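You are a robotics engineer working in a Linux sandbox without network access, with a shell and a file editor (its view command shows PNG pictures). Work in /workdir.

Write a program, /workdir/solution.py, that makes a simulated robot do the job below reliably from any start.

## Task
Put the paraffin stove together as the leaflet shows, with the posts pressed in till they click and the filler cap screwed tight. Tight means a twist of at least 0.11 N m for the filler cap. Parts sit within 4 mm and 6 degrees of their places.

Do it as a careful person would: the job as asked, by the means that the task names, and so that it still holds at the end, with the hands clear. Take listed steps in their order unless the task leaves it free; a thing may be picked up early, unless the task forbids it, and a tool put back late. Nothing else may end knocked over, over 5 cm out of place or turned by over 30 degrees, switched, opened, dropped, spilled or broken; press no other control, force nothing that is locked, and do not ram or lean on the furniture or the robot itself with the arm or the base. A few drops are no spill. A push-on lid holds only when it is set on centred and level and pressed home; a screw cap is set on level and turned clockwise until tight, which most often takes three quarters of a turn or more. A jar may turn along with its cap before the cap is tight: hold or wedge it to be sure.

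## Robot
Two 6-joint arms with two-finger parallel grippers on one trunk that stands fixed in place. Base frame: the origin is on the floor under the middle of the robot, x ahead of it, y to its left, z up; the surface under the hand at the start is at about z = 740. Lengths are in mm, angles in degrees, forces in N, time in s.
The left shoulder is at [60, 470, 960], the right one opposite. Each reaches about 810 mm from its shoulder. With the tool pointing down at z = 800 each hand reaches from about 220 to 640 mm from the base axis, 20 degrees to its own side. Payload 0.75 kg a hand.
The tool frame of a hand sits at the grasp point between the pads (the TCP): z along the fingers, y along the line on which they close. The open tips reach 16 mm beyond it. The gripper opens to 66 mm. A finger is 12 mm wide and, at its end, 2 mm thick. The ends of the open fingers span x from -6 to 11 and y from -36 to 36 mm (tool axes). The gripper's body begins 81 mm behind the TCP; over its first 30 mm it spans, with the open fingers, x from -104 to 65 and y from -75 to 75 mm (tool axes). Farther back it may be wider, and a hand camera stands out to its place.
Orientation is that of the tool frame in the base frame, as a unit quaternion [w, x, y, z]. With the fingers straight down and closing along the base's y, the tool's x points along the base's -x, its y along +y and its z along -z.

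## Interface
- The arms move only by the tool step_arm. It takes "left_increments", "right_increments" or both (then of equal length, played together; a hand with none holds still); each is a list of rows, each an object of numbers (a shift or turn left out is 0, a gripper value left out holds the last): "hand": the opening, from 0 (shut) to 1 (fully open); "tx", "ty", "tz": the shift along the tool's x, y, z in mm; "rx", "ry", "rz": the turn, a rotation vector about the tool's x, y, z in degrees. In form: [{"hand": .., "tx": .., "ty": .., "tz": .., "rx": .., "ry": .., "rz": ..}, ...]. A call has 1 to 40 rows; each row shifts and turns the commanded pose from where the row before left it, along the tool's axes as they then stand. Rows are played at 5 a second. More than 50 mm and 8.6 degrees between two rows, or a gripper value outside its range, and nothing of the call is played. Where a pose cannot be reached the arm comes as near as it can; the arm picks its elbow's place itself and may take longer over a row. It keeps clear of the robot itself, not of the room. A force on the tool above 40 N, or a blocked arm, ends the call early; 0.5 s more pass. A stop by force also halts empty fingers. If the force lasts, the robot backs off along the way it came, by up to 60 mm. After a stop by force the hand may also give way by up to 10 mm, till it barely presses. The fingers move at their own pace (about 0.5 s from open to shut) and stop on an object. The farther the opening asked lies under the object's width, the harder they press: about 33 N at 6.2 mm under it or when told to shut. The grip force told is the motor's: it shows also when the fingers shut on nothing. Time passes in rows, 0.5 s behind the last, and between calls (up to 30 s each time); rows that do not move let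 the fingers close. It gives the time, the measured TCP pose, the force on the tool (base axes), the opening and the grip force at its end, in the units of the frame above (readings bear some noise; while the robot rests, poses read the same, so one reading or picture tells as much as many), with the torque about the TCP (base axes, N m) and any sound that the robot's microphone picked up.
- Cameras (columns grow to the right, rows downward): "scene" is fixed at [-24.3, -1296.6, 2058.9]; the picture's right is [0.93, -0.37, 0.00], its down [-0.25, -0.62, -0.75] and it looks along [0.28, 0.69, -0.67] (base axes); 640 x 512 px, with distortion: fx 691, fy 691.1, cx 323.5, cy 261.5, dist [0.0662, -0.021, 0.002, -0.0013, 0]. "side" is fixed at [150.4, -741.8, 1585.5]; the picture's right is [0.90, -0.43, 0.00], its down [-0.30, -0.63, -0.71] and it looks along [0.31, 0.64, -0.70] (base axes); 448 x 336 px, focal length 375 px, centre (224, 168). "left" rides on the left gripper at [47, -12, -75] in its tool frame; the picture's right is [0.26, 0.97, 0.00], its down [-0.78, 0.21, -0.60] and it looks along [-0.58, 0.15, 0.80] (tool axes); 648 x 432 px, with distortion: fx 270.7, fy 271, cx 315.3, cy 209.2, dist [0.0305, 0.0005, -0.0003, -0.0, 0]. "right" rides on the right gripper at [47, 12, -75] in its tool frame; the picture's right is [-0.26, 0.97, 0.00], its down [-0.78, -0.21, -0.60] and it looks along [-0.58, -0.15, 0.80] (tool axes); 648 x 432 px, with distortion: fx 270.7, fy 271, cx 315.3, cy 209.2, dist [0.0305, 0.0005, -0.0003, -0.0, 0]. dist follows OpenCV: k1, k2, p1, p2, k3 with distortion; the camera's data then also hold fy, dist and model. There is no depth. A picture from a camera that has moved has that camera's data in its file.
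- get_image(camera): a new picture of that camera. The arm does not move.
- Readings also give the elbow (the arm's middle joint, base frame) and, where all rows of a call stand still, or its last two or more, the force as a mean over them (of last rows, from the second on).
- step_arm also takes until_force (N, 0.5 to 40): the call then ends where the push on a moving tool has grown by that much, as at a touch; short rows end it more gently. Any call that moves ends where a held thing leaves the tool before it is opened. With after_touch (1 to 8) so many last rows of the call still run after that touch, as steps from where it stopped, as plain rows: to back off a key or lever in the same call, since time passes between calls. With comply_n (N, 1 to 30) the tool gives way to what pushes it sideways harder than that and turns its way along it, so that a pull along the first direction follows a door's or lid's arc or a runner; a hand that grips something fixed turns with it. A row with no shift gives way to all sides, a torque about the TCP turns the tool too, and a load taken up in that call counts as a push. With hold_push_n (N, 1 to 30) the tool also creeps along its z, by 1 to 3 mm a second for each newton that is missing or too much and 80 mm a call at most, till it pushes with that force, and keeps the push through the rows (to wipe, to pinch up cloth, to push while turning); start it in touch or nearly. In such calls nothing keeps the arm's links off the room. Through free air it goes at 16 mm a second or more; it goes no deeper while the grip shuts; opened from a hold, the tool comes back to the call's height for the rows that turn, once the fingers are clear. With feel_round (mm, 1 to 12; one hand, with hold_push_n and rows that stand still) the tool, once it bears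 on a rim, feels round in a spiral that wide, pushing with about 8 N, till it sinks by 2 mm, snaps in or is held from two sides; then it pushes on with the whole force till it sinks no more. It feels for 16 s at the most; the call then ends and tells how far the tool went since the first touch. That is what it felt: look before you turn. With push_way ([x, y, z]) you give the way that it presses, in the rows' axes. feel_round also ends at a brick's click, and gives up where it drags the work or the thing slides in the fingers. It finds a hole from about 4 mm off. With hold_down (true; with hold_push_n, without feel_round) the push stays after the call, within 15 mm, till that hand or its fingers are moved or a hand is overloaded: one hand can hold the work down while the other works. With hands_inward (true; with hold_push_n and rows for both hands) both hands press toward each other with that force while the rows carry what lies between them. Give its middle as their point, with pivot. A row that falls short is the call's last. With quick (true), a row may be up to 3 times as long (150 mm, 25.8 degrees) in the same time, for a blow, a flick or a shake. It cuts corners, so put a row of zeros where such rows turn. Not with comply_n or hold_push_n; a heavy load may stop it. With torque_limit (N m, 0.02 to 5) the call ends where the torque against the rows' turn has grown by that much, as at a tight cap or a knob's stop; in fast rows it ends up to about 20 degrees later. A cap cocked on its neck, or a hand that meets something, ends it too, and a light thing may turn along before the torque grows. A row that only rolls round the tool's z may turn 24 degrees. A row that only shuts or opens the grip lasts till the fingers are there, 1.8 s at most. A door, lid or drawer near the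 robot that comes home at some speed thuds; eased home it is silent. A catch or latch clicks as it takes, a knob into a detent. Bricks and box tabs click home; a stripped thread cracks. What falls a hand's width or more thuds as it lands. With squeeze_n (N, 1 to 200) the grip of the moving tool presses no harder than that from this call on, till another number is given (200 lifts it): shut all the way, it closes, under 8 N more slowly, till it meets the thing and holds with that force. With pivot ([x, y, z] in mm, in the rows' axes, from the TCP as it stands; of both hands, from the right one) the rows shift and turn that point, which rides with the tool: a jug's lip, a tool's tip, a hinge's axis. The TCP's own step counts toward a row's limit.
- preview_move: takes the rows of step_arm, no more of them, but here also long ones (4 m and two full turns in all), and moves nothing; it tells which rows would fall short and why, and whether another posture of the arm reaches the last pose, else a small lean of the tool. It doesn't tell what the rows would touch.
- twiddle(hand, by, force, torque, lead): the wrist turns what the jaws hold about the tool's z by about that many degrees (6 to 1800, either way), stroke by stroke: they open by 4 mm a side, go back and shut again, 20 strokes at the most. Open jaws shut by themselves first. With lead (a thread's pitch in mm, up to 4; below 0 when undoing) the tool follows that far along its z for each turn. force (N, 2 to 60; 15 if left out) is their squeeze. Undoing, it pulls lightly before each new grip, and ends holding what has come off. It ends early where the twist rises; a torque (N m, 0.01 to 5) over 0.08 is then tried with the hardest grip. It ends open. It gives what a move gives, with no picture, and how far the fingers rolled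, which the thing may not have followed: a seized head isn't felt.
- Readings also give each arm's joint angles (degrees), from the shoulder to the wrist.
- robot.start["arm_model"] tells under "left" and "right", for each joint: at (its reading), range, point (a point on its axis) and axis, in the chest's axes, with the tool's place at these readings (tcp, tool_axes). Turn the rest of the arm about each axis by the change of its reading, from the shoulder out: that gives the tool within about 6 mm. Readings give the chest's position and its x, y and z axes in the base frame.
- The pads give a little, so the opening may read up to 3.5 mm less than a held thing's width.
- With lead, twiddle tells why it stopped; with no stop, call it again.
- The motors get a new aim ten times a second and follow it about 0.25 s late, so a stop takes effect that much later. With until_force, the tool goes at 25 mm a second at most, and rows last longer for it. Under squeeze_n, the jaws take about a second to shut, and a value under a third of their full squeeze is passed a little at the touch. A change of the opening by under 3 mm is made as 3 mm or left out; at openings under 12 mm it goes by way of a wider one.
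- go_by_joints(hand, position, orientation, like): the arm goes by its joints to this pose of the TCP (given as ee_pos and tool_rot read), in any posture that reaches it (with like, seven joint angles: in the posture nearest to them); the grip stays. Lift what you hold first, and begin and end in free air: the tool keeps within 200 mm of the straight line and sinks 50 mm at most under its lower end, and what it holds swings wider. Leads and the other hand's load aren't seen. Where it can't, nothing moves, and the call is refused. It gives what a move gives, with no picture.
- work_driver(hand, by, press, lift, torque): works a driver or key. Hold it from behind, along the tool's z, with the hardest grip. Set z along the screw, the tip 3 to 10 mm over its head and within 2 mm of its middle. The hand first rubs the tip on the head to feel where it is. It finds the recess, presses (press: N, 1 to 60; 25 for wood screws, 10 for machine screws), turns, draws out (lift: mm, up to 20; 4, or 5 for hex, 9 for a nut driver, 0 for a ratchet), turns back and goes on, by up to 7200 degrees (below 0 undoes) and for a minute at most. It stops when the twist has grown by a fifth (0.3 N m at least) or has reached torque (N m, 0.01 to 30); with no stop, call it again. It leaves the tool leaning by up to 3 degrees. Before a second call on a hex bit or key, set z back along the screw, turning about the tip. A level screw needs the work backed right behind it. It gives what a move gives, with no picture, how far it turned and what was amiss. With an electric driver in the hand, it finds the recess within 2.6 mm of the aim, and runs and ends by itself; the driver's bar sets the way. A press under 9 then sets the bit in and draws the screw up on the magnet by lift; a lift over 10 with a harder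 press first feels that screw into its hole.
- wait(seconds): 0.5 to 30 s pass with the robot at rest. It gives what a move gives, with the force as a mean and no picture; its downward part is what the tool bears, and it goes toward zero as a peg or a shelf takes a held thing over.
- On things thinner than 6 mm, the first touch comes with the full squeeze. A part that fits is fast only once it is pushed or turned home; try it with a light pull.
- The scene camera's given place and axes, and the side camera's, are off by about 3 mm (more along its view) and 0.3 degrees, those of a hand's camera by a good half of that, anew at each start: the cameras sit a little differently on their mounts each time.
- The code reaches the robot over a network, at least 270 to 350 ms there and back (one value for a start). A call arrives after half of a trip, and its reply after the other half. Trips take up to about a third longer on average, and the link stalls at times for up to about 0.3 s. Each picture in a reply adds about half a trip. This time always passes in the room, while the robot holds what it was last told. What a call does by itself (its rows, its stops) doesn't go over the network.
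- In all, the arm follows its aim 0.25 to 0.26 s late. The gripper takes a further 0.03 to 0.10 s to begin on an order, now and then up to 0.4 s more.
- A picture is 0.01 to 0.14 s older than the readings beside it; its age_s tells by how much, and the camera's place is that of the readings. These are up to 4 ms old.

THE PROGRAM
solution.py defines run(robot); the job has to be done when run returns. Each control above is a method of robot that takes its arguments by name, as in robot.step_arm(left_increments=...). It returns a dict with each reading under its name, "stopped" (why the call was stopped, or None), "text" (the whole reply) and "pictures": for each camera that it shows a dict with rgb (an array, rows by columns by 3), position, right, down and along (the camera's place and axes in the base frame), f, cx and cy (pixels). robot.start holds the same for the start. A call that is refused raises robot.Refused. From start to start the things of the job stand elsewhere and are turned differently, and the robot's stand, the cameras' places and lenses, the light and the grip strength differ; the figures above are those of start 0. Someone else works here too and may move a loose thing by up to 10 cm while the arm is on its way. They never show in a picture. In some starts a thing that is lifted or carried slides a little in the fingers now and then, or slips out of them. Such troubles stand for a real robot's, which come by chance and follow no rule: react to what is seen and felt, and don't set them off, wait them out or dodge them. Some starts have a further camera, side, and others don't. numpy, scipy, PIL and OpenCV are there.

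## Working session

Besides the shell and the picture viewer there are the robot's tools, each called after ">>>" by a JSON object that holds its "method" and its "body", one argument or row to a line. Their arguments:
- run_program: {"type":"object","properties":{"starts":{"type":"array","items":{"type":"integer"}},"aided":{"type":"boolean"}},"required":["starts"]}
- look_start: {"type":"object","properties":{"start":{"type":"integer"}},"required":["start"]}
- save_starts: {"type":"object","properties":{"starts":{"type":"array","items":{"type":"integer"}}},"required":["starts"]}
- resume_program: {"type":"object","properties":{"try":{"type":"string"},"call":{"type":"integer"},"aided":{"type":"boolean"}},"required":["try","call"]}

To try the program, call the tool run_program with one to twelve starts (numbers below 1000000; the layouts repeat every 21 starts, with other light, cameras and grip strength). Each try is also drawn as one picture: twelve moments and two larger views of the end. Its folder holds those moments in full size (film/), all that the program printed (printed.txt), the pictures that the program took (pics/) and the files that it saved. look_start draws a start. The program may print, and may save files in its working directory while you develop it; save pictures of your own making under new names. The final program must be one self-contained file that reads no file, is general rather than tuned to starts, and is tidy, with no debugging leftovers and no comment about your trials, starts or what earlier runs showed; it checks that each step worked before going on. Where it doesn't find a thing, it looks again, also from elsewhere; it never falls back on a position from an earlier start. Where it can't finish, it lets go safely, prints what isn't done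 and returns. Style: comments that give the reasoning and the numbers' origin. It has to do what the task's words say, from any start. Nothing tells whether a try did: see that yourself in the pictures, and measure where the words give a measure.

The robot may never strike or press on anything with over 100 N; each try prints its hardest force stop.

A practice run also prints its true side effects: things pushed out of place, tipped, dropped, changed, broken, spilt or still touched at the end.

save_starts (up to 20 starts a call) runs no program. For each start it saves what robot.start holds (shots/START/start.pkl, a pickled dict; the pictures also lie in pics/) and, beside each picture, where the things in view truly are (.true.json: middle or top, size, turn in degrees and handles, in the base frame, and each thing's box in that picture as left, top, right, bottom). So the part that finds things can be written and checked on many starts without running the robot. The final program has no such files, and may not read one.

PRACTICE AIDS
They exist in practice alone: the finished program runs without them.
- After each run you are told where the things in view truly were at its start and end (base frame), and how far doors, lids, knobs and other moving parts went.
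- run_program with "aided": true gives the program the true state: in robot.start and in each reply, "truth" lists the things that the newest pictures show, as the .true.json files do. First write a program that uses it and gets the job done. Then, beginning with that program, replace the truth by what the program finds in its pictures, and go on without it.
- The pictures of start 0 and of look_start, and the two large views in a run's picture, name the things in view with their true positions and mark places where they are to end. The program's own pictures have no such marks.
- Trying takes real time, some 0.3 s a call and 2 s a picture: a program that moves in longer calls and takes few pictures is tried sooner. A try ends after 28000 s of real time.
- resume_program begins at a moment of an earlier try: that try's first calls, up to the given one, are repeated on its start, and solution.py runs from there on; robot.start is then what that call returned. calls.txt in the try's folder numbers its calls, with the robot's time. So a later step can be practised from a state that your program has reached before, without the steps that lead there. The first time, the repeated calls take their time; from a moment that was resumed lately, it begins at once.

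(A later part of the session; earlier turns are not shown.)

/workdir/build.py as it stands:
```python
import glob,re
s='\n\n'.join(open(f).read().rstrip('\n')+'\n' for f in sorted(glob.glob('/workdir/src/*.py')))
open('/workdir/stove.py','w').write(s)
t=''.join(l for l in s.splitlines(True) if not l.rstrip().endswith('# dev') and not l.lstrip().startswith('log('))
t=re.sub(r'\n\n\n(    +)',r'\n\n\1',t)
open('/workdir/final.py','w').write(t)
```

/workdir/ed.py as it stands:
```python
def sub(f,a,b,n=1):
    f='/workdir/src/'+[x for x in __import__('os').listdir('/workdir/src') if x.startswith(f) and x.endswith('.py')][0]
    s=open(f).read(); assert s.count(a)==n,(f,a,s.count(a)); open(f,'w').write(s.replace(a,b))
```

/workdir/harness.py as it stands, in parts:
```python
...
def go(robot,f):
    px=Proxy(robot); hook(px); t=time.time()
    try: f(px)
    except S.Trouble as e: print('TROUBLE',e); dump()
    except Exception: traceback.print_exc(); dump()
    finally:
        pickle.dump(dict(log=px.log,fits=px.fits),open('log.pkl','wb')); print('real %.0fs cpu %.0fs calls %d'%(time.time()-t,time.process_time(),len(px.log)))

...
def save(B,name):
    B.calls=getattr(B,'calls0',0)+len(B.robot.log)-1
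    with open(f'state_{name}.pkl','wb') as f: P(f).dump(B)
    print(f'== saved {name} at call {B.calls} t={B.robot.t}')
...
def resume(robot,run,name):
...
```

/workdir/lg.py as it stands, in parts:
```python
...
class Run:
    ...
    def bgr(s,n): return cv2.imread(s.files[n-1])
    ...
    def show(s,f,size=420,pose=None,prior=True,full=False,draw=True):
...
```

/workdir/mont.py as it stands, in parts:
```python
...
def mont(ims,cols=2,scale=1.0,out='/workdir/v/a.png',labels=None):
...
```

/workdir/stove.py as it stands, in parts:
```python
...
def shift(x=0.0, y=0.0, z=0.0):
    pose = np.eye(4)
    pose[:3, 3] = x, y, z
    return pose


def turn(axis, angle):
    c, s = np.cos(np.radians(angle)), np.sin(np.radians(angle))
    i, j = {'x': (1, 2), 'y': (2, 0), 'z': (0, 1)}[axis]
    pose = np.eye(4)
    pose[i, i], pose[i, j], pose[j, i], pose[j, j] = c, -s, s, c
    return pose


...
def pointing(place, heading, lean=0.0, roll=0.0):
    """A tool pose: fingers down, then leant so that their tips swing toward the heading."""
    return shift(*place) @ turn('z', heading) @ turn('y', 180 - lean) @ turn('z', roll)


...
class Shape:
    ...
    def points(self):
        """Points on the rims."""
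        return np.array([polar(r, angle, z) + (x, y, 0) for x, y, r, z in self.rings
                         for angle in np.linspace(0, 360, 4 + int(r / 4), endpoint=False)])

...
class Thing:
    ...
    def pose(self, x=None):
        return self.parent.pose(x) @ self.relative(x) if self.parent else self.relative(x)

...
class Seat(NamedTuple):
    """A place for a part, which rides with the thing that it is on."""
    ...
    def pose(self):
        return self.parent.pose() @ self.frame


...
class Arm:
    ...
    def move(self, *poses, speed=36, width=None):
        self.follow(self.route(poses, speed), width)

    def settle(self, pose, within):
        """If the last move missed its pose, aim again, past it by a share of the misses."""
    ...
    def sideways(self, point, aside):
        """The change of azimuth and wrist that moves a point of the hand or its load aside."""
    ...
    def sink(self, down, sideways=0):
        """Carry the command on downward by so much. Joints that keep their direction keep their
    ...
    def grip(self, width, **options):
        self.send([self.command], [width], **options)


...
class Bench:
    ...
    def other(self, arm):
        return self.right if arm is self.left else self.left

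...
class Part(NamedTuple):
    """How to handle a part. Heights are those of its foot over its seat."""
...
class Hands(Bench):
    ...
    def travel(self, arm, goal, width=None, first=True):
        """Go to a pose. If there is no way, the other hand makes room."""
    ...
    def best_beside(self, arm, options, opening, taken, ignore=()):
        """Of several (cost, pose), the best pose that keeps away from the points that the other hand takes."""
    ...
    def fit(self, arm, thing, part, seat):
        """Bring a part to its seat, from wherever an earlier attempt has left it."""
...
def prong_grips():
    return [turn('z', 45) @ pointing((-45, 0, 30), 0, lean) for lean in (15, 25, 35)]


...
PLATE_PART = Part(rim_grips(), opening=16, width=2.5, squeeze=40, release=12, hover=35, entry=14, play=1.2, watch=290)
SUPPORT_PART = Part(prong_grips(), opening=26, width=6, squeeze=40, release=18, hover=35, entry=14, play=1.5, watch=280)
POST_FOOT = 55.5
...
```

```bash
cd /workdir; cat src/g_hands.py
```

```text
# ---------------------------------------------------------------- finding, planning, taking and setting down

log = print  # dev
BACK = 55.0
# How far (sigmas) a thing may sit off the planned grip or slide in it, may have been nudged on the
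# table, and may move as it is let go.
HELD = np.array([2.0, 0.7, 2.0, 1.5, 3.0, 1.5])
SLID = np.array([6, 0.5, 6, 2, 8, 2])
NUDGED = np.array([6, 6, 0, 0, 0, 3])
DROPPED = np.array([5, 5, 8, 4, 4, 4])


class Part(NamedTuple):
    """How to handle a part. Heights are those of its foot over its seat."""
    grips: list      # tool poses in the part's frame
    opening: float   # of the fingers on the way in
    width: float     # between the shut fingers
    squeeze: float
    release: float   # opening to let go
    hover: float     # high enough to come in from the side
    entry: float     # where it begins to be guided
    play: float      # how far off it may be there
    watch: float     # from how far the other hand looks on; 0 if it need not
    stop: float = -3.0
    push: float = 0.0


class Hands(Bench):
    """Handles things."""

    # -- keeping clear

    def clearance(self, arm, pose, opening=None, ignore=(), load=True):
        """How far the hand at this pose, with what it holds, keeps from all else (up to 40 mm)."""
        fingers = apply(pose, finger_points(arm.opening if opening is None else opening))
        rest = apply(pose, arm.body)
        if arm.held and load:
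            rest = np.vstack([rest, apply(pose @ arm.held.relative(), arm.held.shape.points())])
        points = np.vstack([fingers, rest])
        least = min(40.0, points[:, 2].min() - self.table.pose()[2, 3])
        for thing in self.known([arm.held]):
            local = apply(inv(thing.pose()), rest if thing in ignore else points)
            near = (norm(local[:, :2], axis=1) < thing.shape.radius + least) & (local[:, 2] < thing.shape.top + least)
            if near.any():
                least = min(least, thing.shape.gap(local[near]).min())
        if self.other(arm) in ignore:
            return least
        # The other hand's points lie farther apart, hence the allowance.
        return min(least, self.other(arm).outside().query(points, distance_upper_bound=70)[0].min() - 20)

    def raised(self, arm, pose, height):
        """The pose lifted to this height, and drawn in as far as the arm's reach asks."""
        pose = shift(z=height - pose[2, 3]) @ pose
        back = shift(*polar(-10, arm.heading(pose[:3, 3])))
        for _ in range(15):
            if arm.solve(pose)[2] < 22:
                pose = back @ pose
        return pose

    def free_way(self, arm, goal, opening, margin):
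        """Poses that lead to the goal, straight or else over everything. The way has to keep the margin,
        except near its ends, where there may be less room."""
        start = arm.pose()
        ends = [(pose[:3, 3], self.clearance(arm, pose, opening)) for pose in (start, goal)]

        def is_clear(pose):
            need = min([margin] + [room - 3 + margin * norm(pose[:3, 3] - place) / 80 for place, room in ends])
            return self.clearance(arm, pose, opening) >= need

        heights = np.arange(max(start[2, 3], goal[2, 3]), 1200, 30)
        ways = [[goal]] + [[self.raised(arm, start, height), self.raised(arm, goal, height), goal] for height in heights]
        return next((way for way in ways if all(is_clear(arm.pose(q=q)) for q in arm.route(way, 25))), None)

    def travel(self, arm, goal, width=None, first=True):
        """Go to a pose. If there is no way, the other hand makes room."""
        if not arm.anchored:
            arm.jump(arm.pose())
        opening = max(arm.opening, width or 0)
        way = self.free_way(arm, goal, opening, 20)
        if not way and first:
            log('making room for', arm.name)
            self.travel(self.other(arm), self.home(self.other(arm)), first=False)
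            way = self.free_way(arm, goal, opening, 20)
        way = way or self.free_way(arm, goal, opening, 6)
        if not way:
            raise Trouble(f'the {arm.name} hand has no free way')
        arm.move(*way, width=width)

    def ease(self, arm, poses, opening, ignore=()):
        """How well the arm can work at the first pose, coming by the others: the room round the hand,
        less a little for a stretched elbow, a straight wrist and rolled joints."""
        if not all(arm.can_reach(pose) for pose in poses):
            return -np.inf
        q = arm.solve(poses[0])
        strain = 0.15 * max(0, 45 - q[2]) + 0.2 * max(0, 28 - q[4]) + 0.04 * abs(q[3]) + 0.02 * abs(q[5])
        return min(12, *(self.clearance(arm, pose, opening, ignore, load=False) for pose in poses)) - strain

    def best_beside(self, arm, options, opening, taken, ignore=()):
        """Of several (cost, pose), the best pose that keeps away from the points that the other hand takes."""
        taken, hand = cKDTree(taken), np.vstack([arm.body, finger_points(opening)])

        def merit(option):
            cost, pose = option
            room = taken.query(apply(pose, hand))[0].min() - 50
            return min(self.ease(arm, [pose], opening, (self.other(arm), *ignore)), room) - cost

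        return max(options, key=merit)[1]

    def hidden(self, eye, points):
        """The share of these points that the stove hides from an eye."""
        distance = norm(points - eye, axis=1)
        rays = (points - eye) / distance[:, None]
        depths = [thing.shape.cast(apply(inv(thing.pose()), eye), rays @ thing.pose()[:3, :3])[0]
                  for thing in self.known() if thing is self.tank or (thing.parent is self.tank and thing.shape.radius > 40)]
        return np.mean(np.min(depths, axis=0) < distance)

    def watch(self, arm, thing, part, seat, put):
        """Put a hand where its camera has a good view of the other hand setting a part down."""
        target = apply(seat.pose(), (0, 0, part.entry + 20))
        busy = np.vstack([apply(put, np.vstack([self.other(arm).body, finger_points(part.opening)])),
                          apply(seat.pose(), thing.shape.points())])
        taken = np.vstack([busy + (0, 0, z) for z in np.linspace(max(part.stop, 0), part.hover + 20, 4)])
        options = [(0.03 * more + 0.02 * abs(swing), self.viewpoint(arm, target, arm.heading(target) + swing, lean, part.watch + more, row=20))
                   for more in (0, 30, 60, 100) for lean in (50, 42, 34, 26) for swing in (0, -12, 12, -24, 24, -36, 36)]
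        here = arm.pose()
        seen = apply(inv(here), target) - arm.mount[:3, 3]
        if norm(seen) < part.watch + 100 and seen @ turn('y', -20)[:3, 2] > 0.95 * norm(seen):
            options.append((0.03 * (norm(seen) - part.watch) - 4, here))
        wanted = apply(shift(z=part.hover) @ seat.pose(), lattice((-12, -12, 0), (12, 12, thing.shape.top), 40))
        options = [(cost + 12 * self.hidden(apply(pose, arm.mount[:3, 3]), wanted), pose) for cost, pose in options if arm.can_reach(pose)]
        pose = self.best_beside(arm, options, OPEN, taken)
        if pose is not here:
            self.travel(arm, pose, width=OPEN)

    # -- finding

    def find_in(self, views, thing, around, reach):
        """Search pictures for a thing, and take the best find."""
        score, pose, view = max((self.spot(view, thing, around, reach) + (view,) for view in views), key=lambda entry: entry[0])
        if score > FOUND and self.stand(view, thing, pose):
            for other in views:
                if other is not view:
                    self.track(other, thing)
        return thing.is_known()

    def overview(self, arm, place, swing=0):
        target = np.r_[place[:2], TABLE_HEIGHT]
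        poses = (self.viewpoint(arm, target, arm.heading(target) + swing, lean, 370, row=24) for lean in range(0, 50, 5))
        pose = next(filter(arm.can_reach, poses), None)
        if pose is None:
            return []
        self.travel(arm, pose, width=OPEN)
        return [self.photo(arm)]

    def survey(self, arm, things):
        """Find the things on one arm's side of the table, the large ones first."""
        views = [view for x, y in ((340, 90), (370, 320), (600, 400), (600, 220))
                 for view in self.overview(arm, (x, y * arm.side))]
        for thing in sorted(things, key=lambda thing: -thing.shape.radius):
            self.find_in(views, thing, (480, 250 * arm.side), 420)

    def find(self, thing):
        """Search for a lost thing: from several sides where it was last, then over the whole table."""
        places = [(x, y) for x in (330, 470, 610) for y in (-400, -240, -80, 80, 240, 400)]
        if thing.parent:
            last = thing.pose()[:2, 3]
            places = [last] * 3 + sorted(places, key=lambda place: norm(place - last))
        for index, place in enumerate(places):
            arm = self.left if place[1] > 0 else self.right
            arm = self.other(arm) if arm.held else arm
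            views = self.overview(arm, place, (0, 25, -25)[index % 3])
            if views and self.find_in(views, thing, place, 220):
                return
        raise Trouble(f'the {thing.name} was not found')

    def lose(self, thing):
        thing.put(self.table, inv(self.table.pose()) @ thing.pose(), np.zeros(6))
        thing.lost = True

    def confirm(self, views, thing, nudge):
        if not self.sight(views, thing, nudge):
            self.lose(thing)
            raise Trouble(f'the {thing.name} is not where it should be')

    # -- taking and setting down

    def best_turn(self, arm, base, period, grip, opening, back, ignore=()):
        """Of the like ways to hold a thing that has this period, the ease and tool pose of the best."""
        poses = [base @ turn('z', angle) @ grip for angle in np.arange(0, 360, period or 10)]
        return max(((self.ease(arm, [pose, shift(z=40) @ pose, pose @ shift(z=-back)], opening, ignore), pose) for pose in poses),
                   key=lambda entry: entry[0])

    def plan(self, arm, thing, part, seat):
        """The arm and grip that suit both ends best, with the tool's poses for taking and setting down."""
        for arm in (arm, self.other(arm)):
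            options, ignore, rise = [], [thing, self.other(arm)], shift(z=max(part.stop, 0))
            for grip in part.grips:
                first, take = self.best_turn(arm, thing.pose(), thing.period, grip, part.opening, BACK, ignore)
                second, put = self.best_turn(arm, rise @ seat.pose(), thing.period, grip, part.release, 0, ignore)
                options.append((min(first, second) + 0.2 * (first + second), take, inv(rise) @ put))
            merit, take, put = max(options, key=lambda option: option[0])
            log('plan', thing.name, arm.name, round(merit, 1), 180 - tilt(take).round(), arm.solve(take).round(), arm.solve(put).round())
            if merit > -8:
                return arm, take, put
        raise Trouble(f'there is no way to handle the {thing.name}')

    def take(self, arm, thing, part, grip):
        """Look at a thing from just behind, close in on it, and lift it if the fingers find its width."""
        self.travel(arm, thing.pose() @ grip @ shift(z=-BACK), width=part.opening)
        views = [self.photo(arm)]
        if thing.parent is self.table:
            self.confirm(views, thing, NUDGED)
        else:
            self.confirm(views, thing.parent, NUDGED)
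            self.confirm(views, thing, DROPPED / 3)
        pose = thing.pose() @ grip
        arm.move(pose, speed=24)
        arm.settle(pose, 2.5)
        arm.grip(0, squeeze_n=part.squeeze)
        log('grasp', to_six(inv(pose) @ arm.pose())[:3], 'opening', arm.opening, self.scores(2))
        if not max(part.width - 4, 0.5) < arm.opening < part.width + 3:
            arm.relax(part.opening)
            arm.move(pose @ shift(z=-BACK))
            raise Trouble(f'the fingers missed the {thing.name}')
        # The fingers centre the thing between them and line it up with their faces.
        local = inv(arm.pose()) @ thing.pose()
        thing.put(arm, np.eye(4), HELD, inv(to_pose(to_six(local @ grip) * (0, 1, 0, 1, 0, 1))) @ local)
        arm.held, arm.least_opening = thing, max(arm.opening - 3, 0.4 * arm.opening)
        arm.move(shift(z=50) @ arm.pose(), speed=14)

    def aim(self, arm, seat, height, near):
        """The tool pose that brings what it holds so high over a seat, turned most like a given pose."""
        thing = arm.held
        yaw = bearing((inv(seat.pose()) @ near @ thing.relative())[:, 0])
        yaw -= wrap(yaw, thing.period) if thing.period else 0
        return seat.pose() @ turn('z', yaw) @ shift(z=height) @ inv(thing.relative())

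    def offset(self, thing, seat):
        return (inv(seat.pose()) @ thing.pose())[:3, 3]

    def look(self, arm, part):
        """Pictures of the work, in which the tank has to be where it was."""
        views = [self.photo(eye) for eye in ([self.other(arm), arm] if part.watch else [arm])]
        self.confirm(views, self.tank, NUDGED / 2)
        return views

    def measure(self, arm, part):
        seen = self.sight(self.look(arm, part), arm.held, SLID)
        log('held', arm.held.name, self.belief.x[arm.held.index], self.scores(4), to_six(self.tank.pose())[[0, 1, 5]])
        if not seen:
            raise Trouble(f'the {arm.held.name} does not show in the fingers')

    def lower(self, arm, part, seat):
        """Lower the held thing in steps, centred while it is above the entry, till it is down to the
        stop or meets resistance. Gives how high it is then."""
        thing, waits = arm.held, 0
        trace = []  # dev
        arm.move(self.aim(arm, seat, part.entry + 13, arm.pose()), speed=10)
        arm.sink(4)
        free_force = arm.force[2]
        for _ in range(40):
            x, y, z = self.offset(thing, seat)
            trace.append(f'{x:.1f},{y:.1f},{z - part.entry:.1f}' + (f'/{arm.force[2] - free_force:.0f}' if arm.force[2] - free_force > 2 else ''))  # dev
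            if z > part.entry + 2:
                free_force += 0.5 * np.clip(arm.force[2] - free_force, -2, 1)
            if z < part.stop + 1.5 or arm.force[2] - free_force > 4.5:
                break
            down = 3 if z > part.entry - 4 else np.clip(z - max(part.stop, 3), 3, 20)
            if np.hypot(x, y) > part.play and part.entry < z < part.entry + 5 and waits < 4:
                down, waits = 0.7, waits + 1
            arm.sink(down, arm.sideways(thing.pose()[:3, 3], seat.pose()[:2, :2] @ (x, y) * (-0.7 if z > part.entry - 1 else -0.4)))
        log('  lower', ' '.join(trace), 'z', round(z, 1), 'tilt', tilt(thing.pose()).round(1), arm.force)
        return z

    def bear_down(self, arm, point, force, done=lambda: False):
        """Press down by degrees, up to this reading, keeping the TCP over a point."""
        for _ in range(20):
            if done() or arm.force[2] > force:
                return
            tcp = arm.pose()[:3, 3]
            log('   press', tcp - point, tilt(arm.pose()).round(1), arm.force, arm.heard.split())
            arm.press(4, tcp, arm.sideways(tcp, 0.5 * (point - tcp)[:2]))

    def set_down(self, arm, part, seat, put):
        self.travel(arm, self.aim(arm, seat, part.hover, put))
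        if part.watch:
            self.watch(self.other(arm), arm.held, part, seat, put)
        self.measure(arm, part)
        if part.hover > part.entry + 40:
            arm.move(self.aim(arm, seat, part.hover, put))
            arm.move(self.aim(arm, seat, 36, put), speed=12)
            self.measure(arm, part)
        arm.heard = ''
        if self.lower(arm, part, seat) > max(part.stop, 0) + (9 if part.push else 4):
            arm.move(self.aim(arm, seat, part.hover, put), speed=12)
            raise Trouble(f'the {arm.held.name} did not go in')
        if part.push:
            self.bear_down(arm, self.aim(arm, seat, 0, put)[:3, 3], part.push, arm.has_clicked)
            log('pressed', arm.force, self.offset(arm.held, seat), arm.heard.split())

    def let_go(self, arm, part, seat):
        """Open and withdraw upward. What was let go above its seat is expected to slide down."""
        thing, arm.held = arm.held, None
        arm.relax(part.release)
        yaw = bearing((inv(seat.pose()) @ thing.pose())[:, 0])
        thing.put(seat.parent, seat.frame @ turn('z', yaw), (0.7, 0.7, 1, 0.5, 0.5, 1))
        arm.move(shift(z=45) @ arm.pose(), speed=16)

    def verify(self, arm, thing, part, seat):
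        """The task allows 4 mm and 6 degrees; measuring takes about a quarter of that."""
        self.confirm(self.look(arm, part), thing, DROPPED)
        pose = inv(seat.pose()) @ thing.pose()
        log('check', thing.name, to_six(pose), self.scores(4))
        if norm(pose[:3, 3]) > 3 or tilt(pose) > 4.5 or (thing.period and abs(wrap(bearing(pose[:, 0]), thing.period)) > 4.5):
            raise Trouble(f'the {thing.name} is not seated')

    def fit(self, arm, thing, part, seat):
        """Bring a part to its seat, from wherever an earlier attempt has left it."""
        for lost in (self.tank, thing.parent, thing):
            if lost in self.things and lost.lost:
                self.find(lost)
        if thing.parent in (self.left, self.right):
            arm = thing.parent
            put = self.best_turn(arm, shift(z=max(part.stop, 0)) @ seat.pose(), thing.period, inv(thing.relative()),
                                 part.release, 0, [self.other(arm)])[1]
        else:
            arm, take, put = self.plan(arm, thing, part, seat)
            if part.watch:
                self.watch(self.other(arm), thing, part, seat, put)
            self.take(arm, thing, part, inv(thing.pose()) @ take)
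        self.set_down(arm, part, seat, put)
        self.let_go(arm, part, seat)
        self.verify(arm, thing, part, seat)

    def recover(self):
        """After a stop: see what is still in the hands, and lift them clear."""
        for arm in (self.left, self.right):
            if not arm.anchored:
                arm.read(self.robot.wait(seconds=1))
                if arm.held and arm.opening < arm.least_opening:
                    self.lose(arm.held)
                    arm.held = None
                arm.jump(arm.pose())
                arm.move(self.raised(arm, arm.pose(), arm.pose()[2, 3] + 30), speed=14)

    def persist(self, action, *arguments, attempts=6):
        for attempt in range(attempts):
            try:
                if attempt:
                    self.recover()
                return action(*arguments)
            except Trouble as trouble:
                if attempt + 1 == attempts:
                    raise
                print(f'Trying again, as {trouble}.')
```

```bash
cd /workdir; cat src/h_steps.py
```

```text
# ---------------------------------------------------------------- the job

def leaning(place, leans):
    return [pointing(place, 0, lean) for lean in leans]


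def wall_grips(radius):
    """One finger inside a tube and one outside, 15 mm deep, leaning along the wall."""
    return [grip for side in (-1, 1) for grip in leaning((0, side * radius, 82), (20, 26, 32, 38))]


def rim_grips():
    return [turn('z', angle) @ pointing((-116.3, 0, 20.7), 0, 18, roll) for angle in range(0, 120, 15) for roll in (-90, 90)]


def prong_grips():
    return [turn('z', 45) @ pointing((-45, 0, 30), 0, lean) for lean in (15, 25, 35)]


CAP_PART = Part([pointing((0, 0, 20), 0)], opening=50, width=32.8, squeeze=15, release=42, hover=22, entry=6, play=0.8, watch=0)
WICK_PART = Part(leaning((0, 0, 98), (32, 38, 44, 50)), opening=24, width=8, squeeze=20, release=18,
                 hover=112, entry=95, play=0.9, watch=220, stop=34)
NARROW_PART = Part(leaning((0, 0, 70), (26, 32, 38, 44)), opening=OPEN, width=57, squeeze=20, release=OPEN,
                   hover=48, entry=6, play=1.5, watch=230)
WIDE_PART = Part(wall_grips(47), opening=22, width=3, squeeze=30, release=12, hover=100, entry=9, play=1.0, watch=230)
JACKET_PART = WIDE_PART._replace(grips=wall_grips(65), entry=7, play=1.2)
SPREADER_PART = Part(leaning((-4, 0, 28.5), (28, 34, 40)), opening=34, width=14, squeeze=20, release=26,
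                     hover=24, entry=6, play=1.2, watch=230)
POST_PART = Part(leaning((0, 0, 118), (26, 32, 38, 44)), opening=26, width=10, squeeze=40, release=20,
                 hover=40, entry=18, play=0.8, watch=230, stop=-8, push=30)
PLATE_PART = Part(rim_grips(), opening=16, width=2.5, squeeze=40, release=12, hover=35, entry=14, play=1.2, watch=290)
SUPPORT_PART = Part(prong_grips(), opening=26, width=6, squeeze=40, release=18, hover=35, entry=14, play=1.5, watch=280)
POST_FOOT = 55.5


class Assembly(Hands):

    def __init__(self, robot):
        super().__init__(robot)
        self.cap, self.plate = self.new('filler cap', CAP), self.new('drip plate', PLATE, 120)
        self.wicks = self.new('wick rack', rack_shape(WICK_RACK, wick_pieces, WICK_HOLES), 180)
        self.posts = self.new('post rack', rack_shape(POST_RACK, post_pieces, POST_HOLES), 180)
        self.narrow, self.wide = self.new('narrow sleeve', NARROW), self.new('wide sleeve', WIDE)
        self.jacket, self.spreader = self.new('heat jacket', JACKET), self.new('flame spreader', SPREADER)
        self.support = self.new('pot support', SUPPORT, 90)

    def scores(self, count):  # dev
        return [round(float(x['score']), 2) for x in self.robot.fits[-count:]]  # dev

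    def look_round(self):
        self.calibrate()
        self.survey(self.right, [self.narrow, self.wide, self.jacket, self.spreader, self.support])
        self.travel(self.right, self.home(self.right))
        self.survey(self.left, [self.cap, self.wicks, self.posts, self.plate])

    def place(self, arm, thing, part, x=0.0, y=0.0, z=0.0):
        self.persist(self.fit, arm, thing, part, Seat(self.tank, shift(x, y, z)))

    def hold_tank(self, arm, work):
        """Press the shut fingers on the tank's shoulder, across from the neck, so that it cannot turn."""
        spots = (apply(self.tank.pose(), polar(100, angle * arm.side, 55)) for angle in (40, 55, 70, 85))
        options = [(0, pointing(spot, arm.heading(spot) + swing, lean) @ shift(z=-16.5))
                   for spot in spots for swing in (-30, -15, 0, 15, 30) for lean in (20, 30, 40)]
        hand = np.vstack([self.other(arm).body, finger_points(42)])
        taken = np.vstack([apply(shift(z=z) @ work @ turn('z', roll), hand) for z in (0, 50) for roll in (-20, 20)])
        self.travel(arm, shift(z=25) @ self.best_beside(arm, options, 0, taken, [self.tank]), width=0)
        start = arm.pose()[2, 3]  # dev
        arm.sink(10)
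        free_force = arm.force[2]
        for _ in range(10):
            if arm.force[2] - free_force < 4:
                arm.sink(4)
        self.bear_down(arm, arm.pose()[:3, 3], free_force + 14)
        log('hold tank', arm.q.round(), start - arm.pose()[2, 3], arm.force)
        if arm.force[2] < free_force + 10:
            raise Trouble('the tank could not be held')

    def tighten_cap(self):
        """Turn in strokes of 40 degrees, which is all the room that the burner leaves the fingers."""
        arm, holder, seat = self.left, self.right, Seat(self.tank, shift(*NECK[:2], 57.3))
        grip, stroke = pointing((0, 0, 23), 0, 0, -20), np.array([0, 0, 0, 0, 0, 40])
        if self.tank.lost:
            self.find(self.tank)
        self.travel(arm, shift(z=40) @ seat.pose() @ grip, width=CAP_PART.release)
        self.hold_tank(holder, seat.pose() @ grip @ turn('z', 20))
        self.look(arm, CAP_PART)
        arm.move(seat.pose() @ grip, speed=14)
        arm.settle(seat.pose() @ grip, 1.5)
        start, squeeze, twists, tight = arm.command, 12, [], 0
        while tight < 2 and len(twists) < 36:
            arm.send([arm.command, start, start, start + stroke], [CAP_PART.release, None, 0], squeeze_n=squeeze)
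            twists.append(arm.torque[2])
            twist = twists[-1] - np.median(twists[:7])
            log(len(twists), twists[-1], round(twist, 2), arm.opening, (inv(seat.pose()) @ arm.pose())[:3, 3], holder.force)
            tight += twist > 0.15
            squeeze += 2 * (0.07 < twist < 0.15)
        arm.relax(CAP_PART.release)
        arm.move(shift(z=45) @ arm.pose(), speed=16)
        holder.move(shift(z=40) @ holder.pose(), speed=16)
        self.cap.put(self.tank, seat.frame, (0.5, 0.5, 3, 0.5, 0.5, 0))
        self.verify(arm, self.cap, CAP_PART, seat)

    def screw_on_cap(self):
        self.place(self.left, self.cap, CAP_PART, *NECK[:2], 64)
        self.persist(self.tighten_cap, attempts=3)

    def draw_rod(self, rack, half, pieces, holes, name):
        """Single out the rod nearest to the left arm."""
        if rack.lost:
            self.find(rack)
        holes.sort(key=lambda hole: norm(apply(rack.pose(), hole) - self.left.base[:3, 3]))
        rod = self.new(name, Shape(pieces()))
        rod.put(rack, shift(*holes.pop(0)), (0.3, 0.3, 0.3, 0.7, 0.7, 0))
        rack.shape = rack_shape(half, pieces, holes)
        return rod

    def put_in_wicks(self):
        holes = list(WICK_HOLES)
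        for tube in TUBES:
            self.place(self.left, self.draw_rod(self.wicks, WICK_RACK, wick_pieces, holes, 'wick'), WICK_PART, *tube[:2], 6)

    def put_on_burner(self):
        self.place(self.right, self.narrow, NARROW_PART, z=DECK)
        self.place(self.right, self.wide, WIDE_PART, z=DECK)
        self.place(self.right, self.jacket, JACKET_PART, z=DECK)
        self.place(self.right, self.spreader, SPREADER_PART, z=DECK + 73)

    def press_in_posts(self):
        holes = list(POST_HOLES)
        for socket in SOCKETS:
            self.place(self.left, self.draw_rod(self.posts, POST_RACK, post_pieces, holes, 'post'), POST_PART, *socket[:2], POST_FOOT)

    def put_on_plate(self):
        self.place(self.left, self.plate, PLATE_PART, z=POST_FOOT + 122)

    def put_on_support(self):
        self.place(self.right, self.support, SUPPORT_PART, z=POST_FOOT + 125)
```

```bash
cd /workdir; sed -n 1,20p src/e_vision.py; ls runs | tail -20; cat mont.py; cat lg.py; cat ed.py
```

```text
# ---------------------------------------------------------------- seeing

# Each material's looks, taken from pictures of it: mean and spread of log brightness, of log
# red/green and of log green/blue, all against the table in the same picture.
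LOOKS = {
    TABLE: ((-0.15, 0, 0), (0.28, 0.03, 0.04)),
    GREEN: ((-0.65, -0.55, 0.08), (0.4, 0.19, 0.08)),
    BLACK: ((-1.1, -0.05, -0.13), (0.27, 0.05, 0.08)),
    BRASS: ((-0.45, 0.12, 0.52), (0.35, 0.07, 0.17)),
    RED: ((-0.65, 0.88, -0.09), (0.35, 0.24, 0.11)),
    WHITE: ((0.14, -0.06, -0.13), (0.2, 0.03, 0.045)),
    WOOD: ((-0.7, 0.25, 0.08), (0.25, 0.05, 0.05)),
    SHINY: ((-0.8, 0, 0.1), (0.42, 0.25, 0.3)),
    RIM: ((0.0, -0.1, -0.15), (0.28, 0.05, 0.08)),
    MESH: ((-0.5, -0.02, -0.01), (0.28, 0.07, 0.06)),
}
# A finger (x, distance from its pad, z in the tool frame) and the gripper's body with the camera.
FINGER = np.array([(-3, 0, 16.5), (8.5, 0, 16.5), (8.5, 3, 16.5), (-3, 3, 16.5),
                   (-30, 0, -55), (24, 0, -55), (24, 34, -55), (-30, 34, -55)])
CARRIER = np.array([(x, y, z) for x in (-30, 24) for y in (14, 52) for z in (-36, -70)])
013_start4
013_start9
014_start9
015_start9
016_start9
017_start9
018_start9
019_start0
020_start0
021_start0
022_start0
023_start0
024_start0
025_start0
026_start0
027_start0
028_start0
029_start0
030_start0
031_start0
import sys,cv2,numpy as np
def mont(ims,cols=2,scale=1.0,out='/workdir/v/a.png',labels=None):
    ims=[cv2.imread(i) if isinstance(i,str) else i for i in ims]
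    ims=[cv2.resize(i,None,fx=scale,fy=scale,interpolation=cv2.INTER_CUBIC if scale>1 else cv2.INTER_AREA) for i in ims]
    h=max(i.shape[0] for i in ims);w=max(i.shape[1] for i in ims)
    rows=(len(ims)+cols-1)//cols
    M=np.zeros((rows*h,cols*w,3),np.uint8)
    for k,i in enumerate(ims):
        y,x=k//cols*h,k%cols*w
        M[y:y+i.shape[0],x:x+i.shape[1]]=i if i.ndim==3 else i[...,None]
        if labels: cv2.putText(M,str(labels[k]),(x+4,y+16),0,0.5,(0,255,255),1)
    cv2.imwrite(out,M)
if __name__=='__main__':
    f=sys.argv[3:]
    mont(f,int(sys.argv[1]),float(sys.argv[2]),labels=[x.split('/')[-1] for x in f])
import pickle,glob,cv2,numpy as np,stove as S
from mont import mont
np.set_printoptions(precision=2,suppress=True,linewidth=200)
def rundir(r): return sorted(glob.glob(f'/workdir/runs/{r}*'))[0]
class Run:
    def __init__(s,r):
        s.d=rundir(r); D=pickle.load(open(s.d+'/log.pkl','rb')); s.log=D['log']; s.fits=D['fits']; s.D=D
        s.pc=[e for e in s.log if e[0]=='get_image']; f=sorted(glob.glob(s.d+'/pics/*.png')); s.files=f[len(f)-len(s.pc):]
    def bgr(s,n): return cv2.imread(s.files[n-1])
    def picture(s,n):
        e=s.pc[n-1]; p=dict(e[2]['pictures'][e[1]['camera']]); p['rgb']=s.bgr(n)[...,::-1].copy(); return p
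    def view(s,n,free=None):
        class A:
            q=None; opening=66; belief=S.Belief(); mount=np.eye(4); mount_errors=belief.add(np.zeros(6))
            def pose(s,x=None,q=None): return S.shift(0,0,0)
        h=S.View.hide; S.View.hide=lambda *a:None; v=S.View(s.picture(n),A(),A()); S.View.hide=h
        if free is not None: v.free=np.unpackbits(free).reshape(v.free.shape).astype(np.float32)
        return v
    def show(s,f,size=420,pose=None,prior=True,full=False,draw=True):
        v=s.view(f['n'],f['free']); T=f['pose']@S.to_pose(f['change']) if pose is None else pose
        E=S.Edges(v,f['shape'],T,f['others']); E0=S.Edges(v,f['shape'],f['pose'],f['others'])
        uv=np.vstack([E.pixels,E0.pixels]) 
        if not len(uv) or full: uv=np.array([[0,0],[648,432.]])
        c=(uv.max(0)+uv.min(0))/2; hw=max((uv.max(0)-uv.min(0)).max()/2*(1 if full else 1.1)+(0 if full else 8),35)
        k=size/2/hw; M=np.array([[k,0,size/2-k*c[0]],[0,k,size/2-k*c[1]]]); im=cv2.warpAffine(s.bgr(f['n']),M,(size,size),flags=cv2.INTER_CUBIC)
        for e,col in ([(E0,(255,255,0))] if prior else [])+[(E,(255,0,255))]:
            for u in (e.pixels@M[:,:2].T+M[:,2]) if draw else (): cv2.circle(im,(int(u[0]*16),int(u[1]*16)),13,col,-1,cv2.LINE_AA,4)
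        cv2.putText(im,f"{f['n']} {f['arm'][0]} {f['name']} {f['score']:.2f}",(4,14),0,.5,(0,255,255),1); return im
def sub(f,a,b,n=1):
    f='/workdir/src/'+[x for x in __import__('os').listdir('/workdir/src') if x.startswith(f) and x.endswith('.py')][0]
    s=open(f).read(); assert s.count(a)==n,(f,a,s.count(a)); open(f,'w').write(s.replace(a,b))
```

View /workdir/start0/pics/000_scene.png

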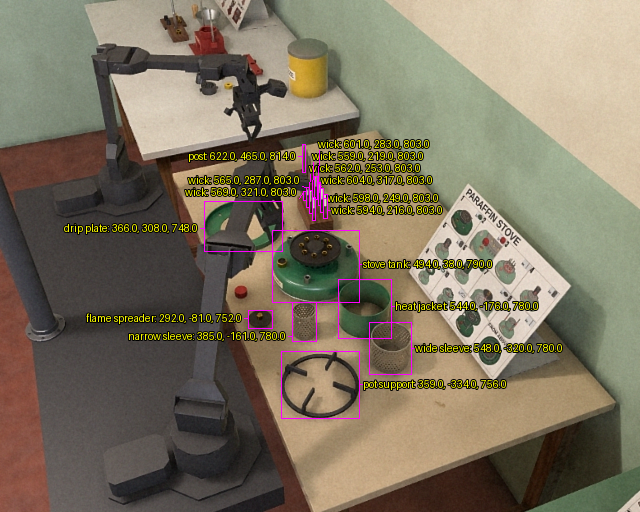

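```bash
cd /workdir; cat runs/031_start0/printed.txt | cut -c1-220; ls runs/031_start0 runs/031_start0/film; cat runs/030_start0/printed.txt | cut -c1-220 | head -40
```

```text
making room for left
miss [-1.98  1.51 -1.4 ] [ 0.    0.15  0.14 -0.23  0.24  0.58] [ 0.17 -0.7  -0.17 -0.1 ]
miss [-0.54 -0.91 -0.15] [-0.04  0.07  0.06 -0.34  0.02  0.12] [ 0.18 -0.69 -0.18 -0.1 ]
rim18 -1.8 contact [ 0.56 -1.02 -2.91] [-5.1  0.9  9.4]
  closed 4.5 [ 0.55 -1.87 -3.03] [-0.59 -0.43  0.01] [-7.   5.7 10.5]
     200 32.8 4.2 0.3 -3.6
     28 32.8 4.2 0.33 -3.7
     24 21.4 4.6 0.34 -3.9
     20 21.0 4.6 0.36 -3.1
     17 18.6 6.7 0.39 -3.6
     14 13.4 6.9 0.24 -2.9
miss [-1.51  0.69 -1.44] [-0.08  0.16  0.12 -0.1   0.05  0.14] [ 0.19 -0.68 -0.2  -0.09]
miss [ 0.98 -1.29  3.42] [-0.08 -0.35 -0.01  0.03  0.14  0.05] [ 0.14 -0.68 -0.17 -0.09]
miss [-1.11  1.53 -1.2 ] [-0.03 -0.23  0.52 -0.02 -0.27 -0.  ] [ 0.1  -0.6  -0.19 -0.05]
rim30 -4.5 contact [ 0.04 -0.6  -0.11] [-2.8  2.3  6.9]
  closed 6.2 [ 0.31 -1.54 -0.7 ] [-0.31  0.14  0.04] [-2.5  0.4  8.8]
     200 33.2 2.7 0.27 -4.2
     28 32.7 2.7 0.28 -3.0
     24 20.7 6.6 0.44 -3.9
     20 21.0 6.6 0.43 -4.2
     17 17.1 7.8 0.41 -3.6
     14 16.7 9.0 0.34 -3.0
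miss [ 1.52 -0.43  1.65] [ 0.09 -0.1  -0.21  0.14  0.15  0.14] [ 0.11 -0.66 -0.2  -0.04]
miss [-0.68  0.09 -1.56] [-0.01  0.14 -0.09  0.02 -0.01  0.24] [ 0.13 -0.67 -0.19 -0.04]
miss [0.24 0.18 1.41] [ 0.04 -0.2   0.03  0.08  0.04 -0.05] [ 0.1  -0.67 -0.17 -0.04]
rim42 -6.8 contact [ 0.38 -0.73  2.06] [-5.3  5.2  7. ]
  closed 8.8 [ 0.69 -0.84  2.08] [-0.36 -0.01 -0.04] [-4.4  3.4 11. ]
  [58] !! step_arm stopped in row 4 (left hand): the held thing left the tool; the commanded pose is now the measured one ['stopped in row 4 (left hand): the held thing left the tool; the commanded pose is now the measur
stopped in row 4 (left hand): the held thing left the tool; the commanded pose is now the measured one
miss [-1.14  0.92 -1.38] [-0.11  0.24  0.04  0.19  0.12 -0.38] [ 0.15 -0.53 -0.15 -0.06]
miss [ 0.77 -0.51  0.58] [-0.06  0.05 -0.05  0.24  0.04 -0.39] [ 0.15 -0.54 -0.15 -0.06]
rim5 1.6 contact [-0.1   0.73 -3.85] [-1.5  1.6  5.4]
  closed 2.9 [-0.03 -0.39 -3.31] [-0.09  0.33  0.06] [-2.4  4.1 13.1]
     200 32.6 2.9 0.39 -3.9
     28 32.8 2.9 0.35 -3.5
     24 20.8 4.3 0.29 -3.0
     20 21.3 4.3 0.28 -3.7
     17 16.5 4.3 0.29 -3.6
     14 13.7 4.5 0.19 -2.5
miss [-0.11  0.8  -0.64] [ 0.11  0.07  0.05  0.05 -0.09  0.12] [ 0.21 -0.5  -0.15 -0.08]
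ann -1.0 contact [ 0.46 -0.81 -2.59] [-6.6  0.8 10.9]
  closed 49.4 [ 1.42 -0.51 -3.11] [-0.04 -0.03 -0.1 ] [-6.1 -0.7  9.5]
  [92] !! step_arm stopped in row 4 (left hand): the held thing left the tool; the commanded pose is now the measured one ['stopped in row 4 (left hand): the held thing left the tool; the commanded pose is now the measur
stopped in row 4 (left hand): the held thing left the tool; the commanded pose is now the measured one
real 214s cpu 5s calls 96
runs/031_start0:
calls.txt
film
film.png
log.pkl
pics
printed.txt
solution.py

runs/031_start0/film:
00_1002s.png
01_1002s.png
02_1054s.png
03_1054s.png
04_1054s.png
05_1054s.png
06_1115s.png
07_1115s.png
08_1115s.png
09_1115s.png
10_1170s.png
11_1170s.png
plan drip plate left 1.2 18.0 [-49.  46.  90.  13.  58. -51.] [-41.  30.  79.  -7.  55.  95.]
making room for right
miss [-0.78  0.61  0.26] [ 0.11 -0.06  0.02 -0.4   0.2   0.35] [ 0.25 -0.72 -0.11 -0.07]
grasp [ 0.88  0.37 -0.28] opening 4.8 [0.32]
making room for left
  [9] !! step_arm stopped in row 7 (left hand): the held thing left the tool; the commanded pose is now the measured one ['stopped in row 7 (left hand): the held thing left the tool; the commanded pose is now the measure
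TROUBLE stopped in row 7 (left hand): the held thing left the tool; the commanded pose is now the measured one
== saved end at call 503 t=1029.8
real 25s cpu 2s calls 10
```

```bash
cd /workdir; python3 - <<'E'
from ed import sub
sub('g',"""    push: float = 0.0
""","""    push: float = 0.0
    deep: bool = False  # whether the fingers feel their way down, to get all the hold that there is
""")
sub('g',"""        least = min(40.0, points[:, 2].min() - self.table.pose()[2, 3])
""","""        least = min(40.0, (rest if self.table in ignore else points)[:, 2].min() - self.table.pose()[2, 3])
""")
sub('g',"options, ignore, rise = [], [thing, self.other(arm)], shift(z=max(part.stop, 0))","options, ignore, rise = [], [thing, self.table, self.other(arm)], shift(z=max(part.stop, 0))")
sub('g',"""        arm.move(pose, speed=24)
        arm.settle(pose, 2.5)
        arm.grip(0""","""        if part.deep:
            arm.move(shift(z=12) @ pose, speed=20)
            arm.settle(shift(z=12) @ pose, 1.5)
            self.touch(arm, pose[:3, 3])
        else:
            arm.move(pose, speed=24)
            arm.settle(pose, 2.5)
        arm.grip(0""")
sub('g',"""    def bear_down(self""","""    def touch(self, arm, point):
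        \"\"\"Sink toward a point, and past it, till the fingers meet something. Gives the force read before.\"\"\"
        arm.sink(4)
        free_force = arm.force[2]
        for _ in range(14):
            if arm.force[2] - free_force > 3.5:
                break
            tcp = arm.pose()[:3, 3]
            arm.sink(3, arm.sideways(tcp, 0.6 * (point - tcp)[:2]))
        return free_force

    def bear_down(self""")
sub('h',"""    return [turn('z', angle) @ pointing((-116.3, 0, 20.7), 0, 18, roll) for angle in range(0, 120, 15) for roll in (-90, 90)]""",
"""    return [turn('z', angle) @ pointing((-112.5, 0, 2), 0, 10, roll) @ shift(z=-16) for angle in range(0, 120, 15) for roll in (-90, 90)]""")
sub('h',"opening=16, width=2.5, squeeze=40, release=12, hover=35, entry=14, play=1.2, watch=290)","opening=15, width=3.5, squeeze=200, release=12, hover=35, entry=14, play=1.2, watch=290, deep=True)")
sub('h',"SUPPORT_PART = Part(prong_grips(), opening=26, width=6, squeeze=40","SUPPORT_PART = Part(prong_grips(), opening=26, width=6, squeeze=200")
sub('h',"""        self.travel(arm, shift(z=25) @ self.best_beside(arm, options, 0, taken, [self.tank]), width=0)
        start = arm.pose()[2, 3]  # dev
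        arm.sink(10)
        free_force = arm.force[2]
        for _ in range(10):
            if arm.force[2] - free_force < 4:
                arm.sink(4)
""","""        pose = self.best_beside(arm, options, 0, taken, [self.tank])
        self.travel(arm, shift(z=18) @ pose, width=0)
        start = arm.pose()[2, 3]  # dev
        free_force = self.touch(arm, pose[:3, 3])
""")
E
python3 build.py
cat > solution.py <<'E'
import sys; sys.path.insert(0,'/workdir')
from harness import *
from stove import *
def f(robot):
    B=resume(robot,'029_start0','posts'); L,R=B.left,B.right
    B.fit(L,B.plate,PLATE_PART,Seat(B.tank,shift(z=POST_FOOT+122)))
    save(B,'plate')
    B.fit(R,B.support,SUPPORT_PART,Seat(B.tank,shift(z=POST_FOOT+125)))
def run(robot): go(robot,f)
E
```

```text
(no output)
```

>>> {"method": "resume_program", "body": {
  "try": "029_start0",
  "call": 494
}}

```text
start 0: the program ran to its end; ended at 1028 s after 12 calls; force stops 1, the hardest at 40 N; side effects: none; picture: runs/032_start0/film.png
truly, at the start (base frame, mm): stove tank middle [494.0, 38.0, 790.0], turned -94.0 degrees; wick middle [569.0, 321.0, 803.0], turned -96.0 degrees; wick middle [565.0, 287.0, 803.0], turned -96.0 degrees; wick middle [562.0, 253.0, 803.0], turned -96.0 degrees; wick middle [559.0, 219.0, 803.0], turned -96.0 degrees; wick middle [604.0, 317.0, 803.0], turned -96.0 degrees; wick middle [601.0, 283.0, 803.0], turned -96.0 degrees; wick middle [598.0, 249.0, 803.0], turned -96.0 degrees; wick middle [594.0, 216.0, 803.0], turned -96.0 degrees; narrow sleeve middle [385.0, -161.0, 780.0], turned -94.0 degrees; wide sleeve middle [548.0, -320.0, 780.0], turned -76.0 degrees; heat jacket middle [544.0, -176.0, 780.0], turned -90.0 degrees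; flame spreader middle [292.0, -81.0, 752.0], turned -85.0 degrees; drip plate middle [366.0, 308.0, 748.0], turned -89.0 degrees; pot support middle [359.0, -334.0, 756.0], turned -92.0 degrees; post middle [622.0, 465.0, 814.0], turned -95.0 degrees
truly, at the end (base frame, mm): stove tank middle [494.0, 39.0, 790.0], turned -94.0 degrees; wick middle [482.0, 75.0, 803.0], turned -47.0 degrees; narrow sleeve middle [495.0, 39.0, 872.0], turned 53.0 degrees; wide sleeve middle [495.0, 40.0, 872.0], turned 68.0 degrees; heat jacket middle [494.0, 38.0, 872.0], turned -99.0 degrees; flame spreader middle [496.0, 40.0, 916.0], turned 32.0 degrees; drip plate middle [361.0, 306.0, 748.0], turned -92.0 degrees; pot support middle [359.0, -334.0, 756.0], turned -92.0 degrees; post middle [440.0, -43.0, 864.0], turned -125.0 degrees; post middle [592.0, 32.0, 864.0], turned -125.0 degrees; post middle [451.0, 126.0, 864.0], turned -124.0 degrees; filler cap middle [400.0, 45.0, 805.0], turned -2.0 degrees; post block middle [618.0, 433.0, 760.0], turned -95.0 degrees; wick block middle [575.0, 266.0, 760.0], turned -90.0 degrees
plan drip plate left 15.1 10.0 [ -0.  32. 118. -25.  32.  12.] [-30.  49.  47. -14.  82. -29.]
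making room for right
miss [-4.03 -0.5   0.49] [-0.14 -0.39  0.58  0.14  0.15 -0.26] [ 0.12 -0.54 -0.15 -0.06]
miss [-0.07  0.32  0.61] [-0.11 -0.34  0.33  0.38  0.11 -0.34] [ 0.07 -0.49 -0.18 -0.08]
  [12] !! step_arm stopped in row 1 (left hand): the force on the tool passed its limit at 40 N (the readings are from after the stop); the commanded pose is now the measured one ['stops so far: 1, the hardest at 40 N', 'stopped in row 1 (left hand): the force on the tool passed its limit at 40 N (the readings are from after the stop); the commanded pose is now the measured one']
TROUBLE stopped in row 1 (left hand): the force on the tool passed its limit at 40 N (the readings are from after the stop); the commanded pose is now the measured one
== saved end at call 506 t=1027.7
real 21s cpu 2s calls 13
```

```bash
cd /workdir; python3 - <<'E'
from lg import *
r=Run('032')
for i,(n,kw,rep) in enumerate(r.log):
    print(i,n,rep.get('t'),rep.get('left_ee_pos'),rep.get('left_ft_force'),rep.get('left_wrist_torque'),rep.get('left_opening'),rep.get('left_grasp_force'),rep.get('left_joint angles'),len(kw.get('left_increments',[])))
mont([r.show(f,size=500,full=False) for f in r.fits]+[r.bgr(1)],cols=2)
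E
```

```text
0 start 1002.1 [446.6, -32.0, 957.6] [3.2, -4.4, 1.5] [0.08, 0.0, 0.02] 20.4 0.0 [56.7, 43.3, 0.0, 47.6, -15.2, 64.6, 42.2] 0
1 step_arm 1008.5 [316.7, 339.0, 1040.6] [-0.7, 0.1, -0.5] [0.0, 0.02, 0.02] 20.4 0.1 [24.1, -22.2, 0.0, 117.2, 4.4, 71.4, 2.5] 22
2 step_arm 1011.3 [316.9, 338.9, 1041.0] [-0.5, 0.5, -0.2] [-0.01, -0.02, -0.02] 20.4 0.1 [24.1, -22.2, 0.0, 117.1, 4.4, 71.4, 2.5] 0
3 step_arm 1015.5 [365.8, 431.3, 817.3] [0.0, -1.3, -1.4] [0.03, -0.09, -0.03] 14.6 0.1 [-1.3, 11.1, 0.0, 129.4, 20.1, 42.0, -8.3] 16
4 get_image None None None None None None None 0
5 step_arm 1018.4 [362.4, 423.6, 774.9] [-2.1, -0.8, -0.7] [0.04, -0.09, -0.03] 14.6 0.0 [0.3, 18.2, 0.0, 130.7, 23.6, 34.1, -11.0] 7
6 step_arm 1020.1 [366.3, 424.5, 775.0] [-0.3, -0.8, -0.9] [0.01, -0.08, 0.06] 14.6 0.0 [0.2, 18.5, 0.0, 130.1, 23.3, 34.2, -11.0] 4
7 step_arm 1021.4 [366.2, 424.2, 771.0] [-0.2, 0.0, 1.7] [-0.02, 0.11, -0.04] 14.6 0.2 [0.1, 19.3, 0.0, 130.1, 24.0, 33.6, -11.9] 2
8 step_arm 1022.7 [365.6, 424.4, 767.5] [-0.8, -1.3, 1.4] [0.01, 0.1, -0.03] 14.6 0.1 [0.1, 19.9, 0.0, 130.1, 24.1, 33.2, -12.0] 2
9 step_arm 1024.0 [367.3, 425.0, 764.4] [-0.9, 0.2, 1.5] [-0.02, 0.09, -0.01] 14.6 0.1 [0.1, 20.4, 0.0, 130.1, 24.6, 32.1, -12.8] 2
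10 step_arm 1025.2 [368.0, 425.1, 762.5] [0.9, 0.0, 1.8] [-0.04, 0.09, -0.04] 14.6 0.1 [0.1, 20.8, 0.0, 130.1, 25.0, 31.6, -13.0] 2
11 step_arm 1026.6 [367.7, 425.0, 759.9] [-2.1, 1.2, 6.9] [-0.06, 0.09, 0.02] 14.6 0.1 [0.2, 21.3, 0.0, 130.1, 25.2, 31.4, -13.3] 2
12 step_arm 1027.7 [368.6, 423.7, 761.0] [0.2, -0.3, 0.1] [0.0, -0.01, -0.01] 5.9 0.1 [0.3, 21.1, 0.0, 130.0, 25.4, 31.4, -13.6] 1
```

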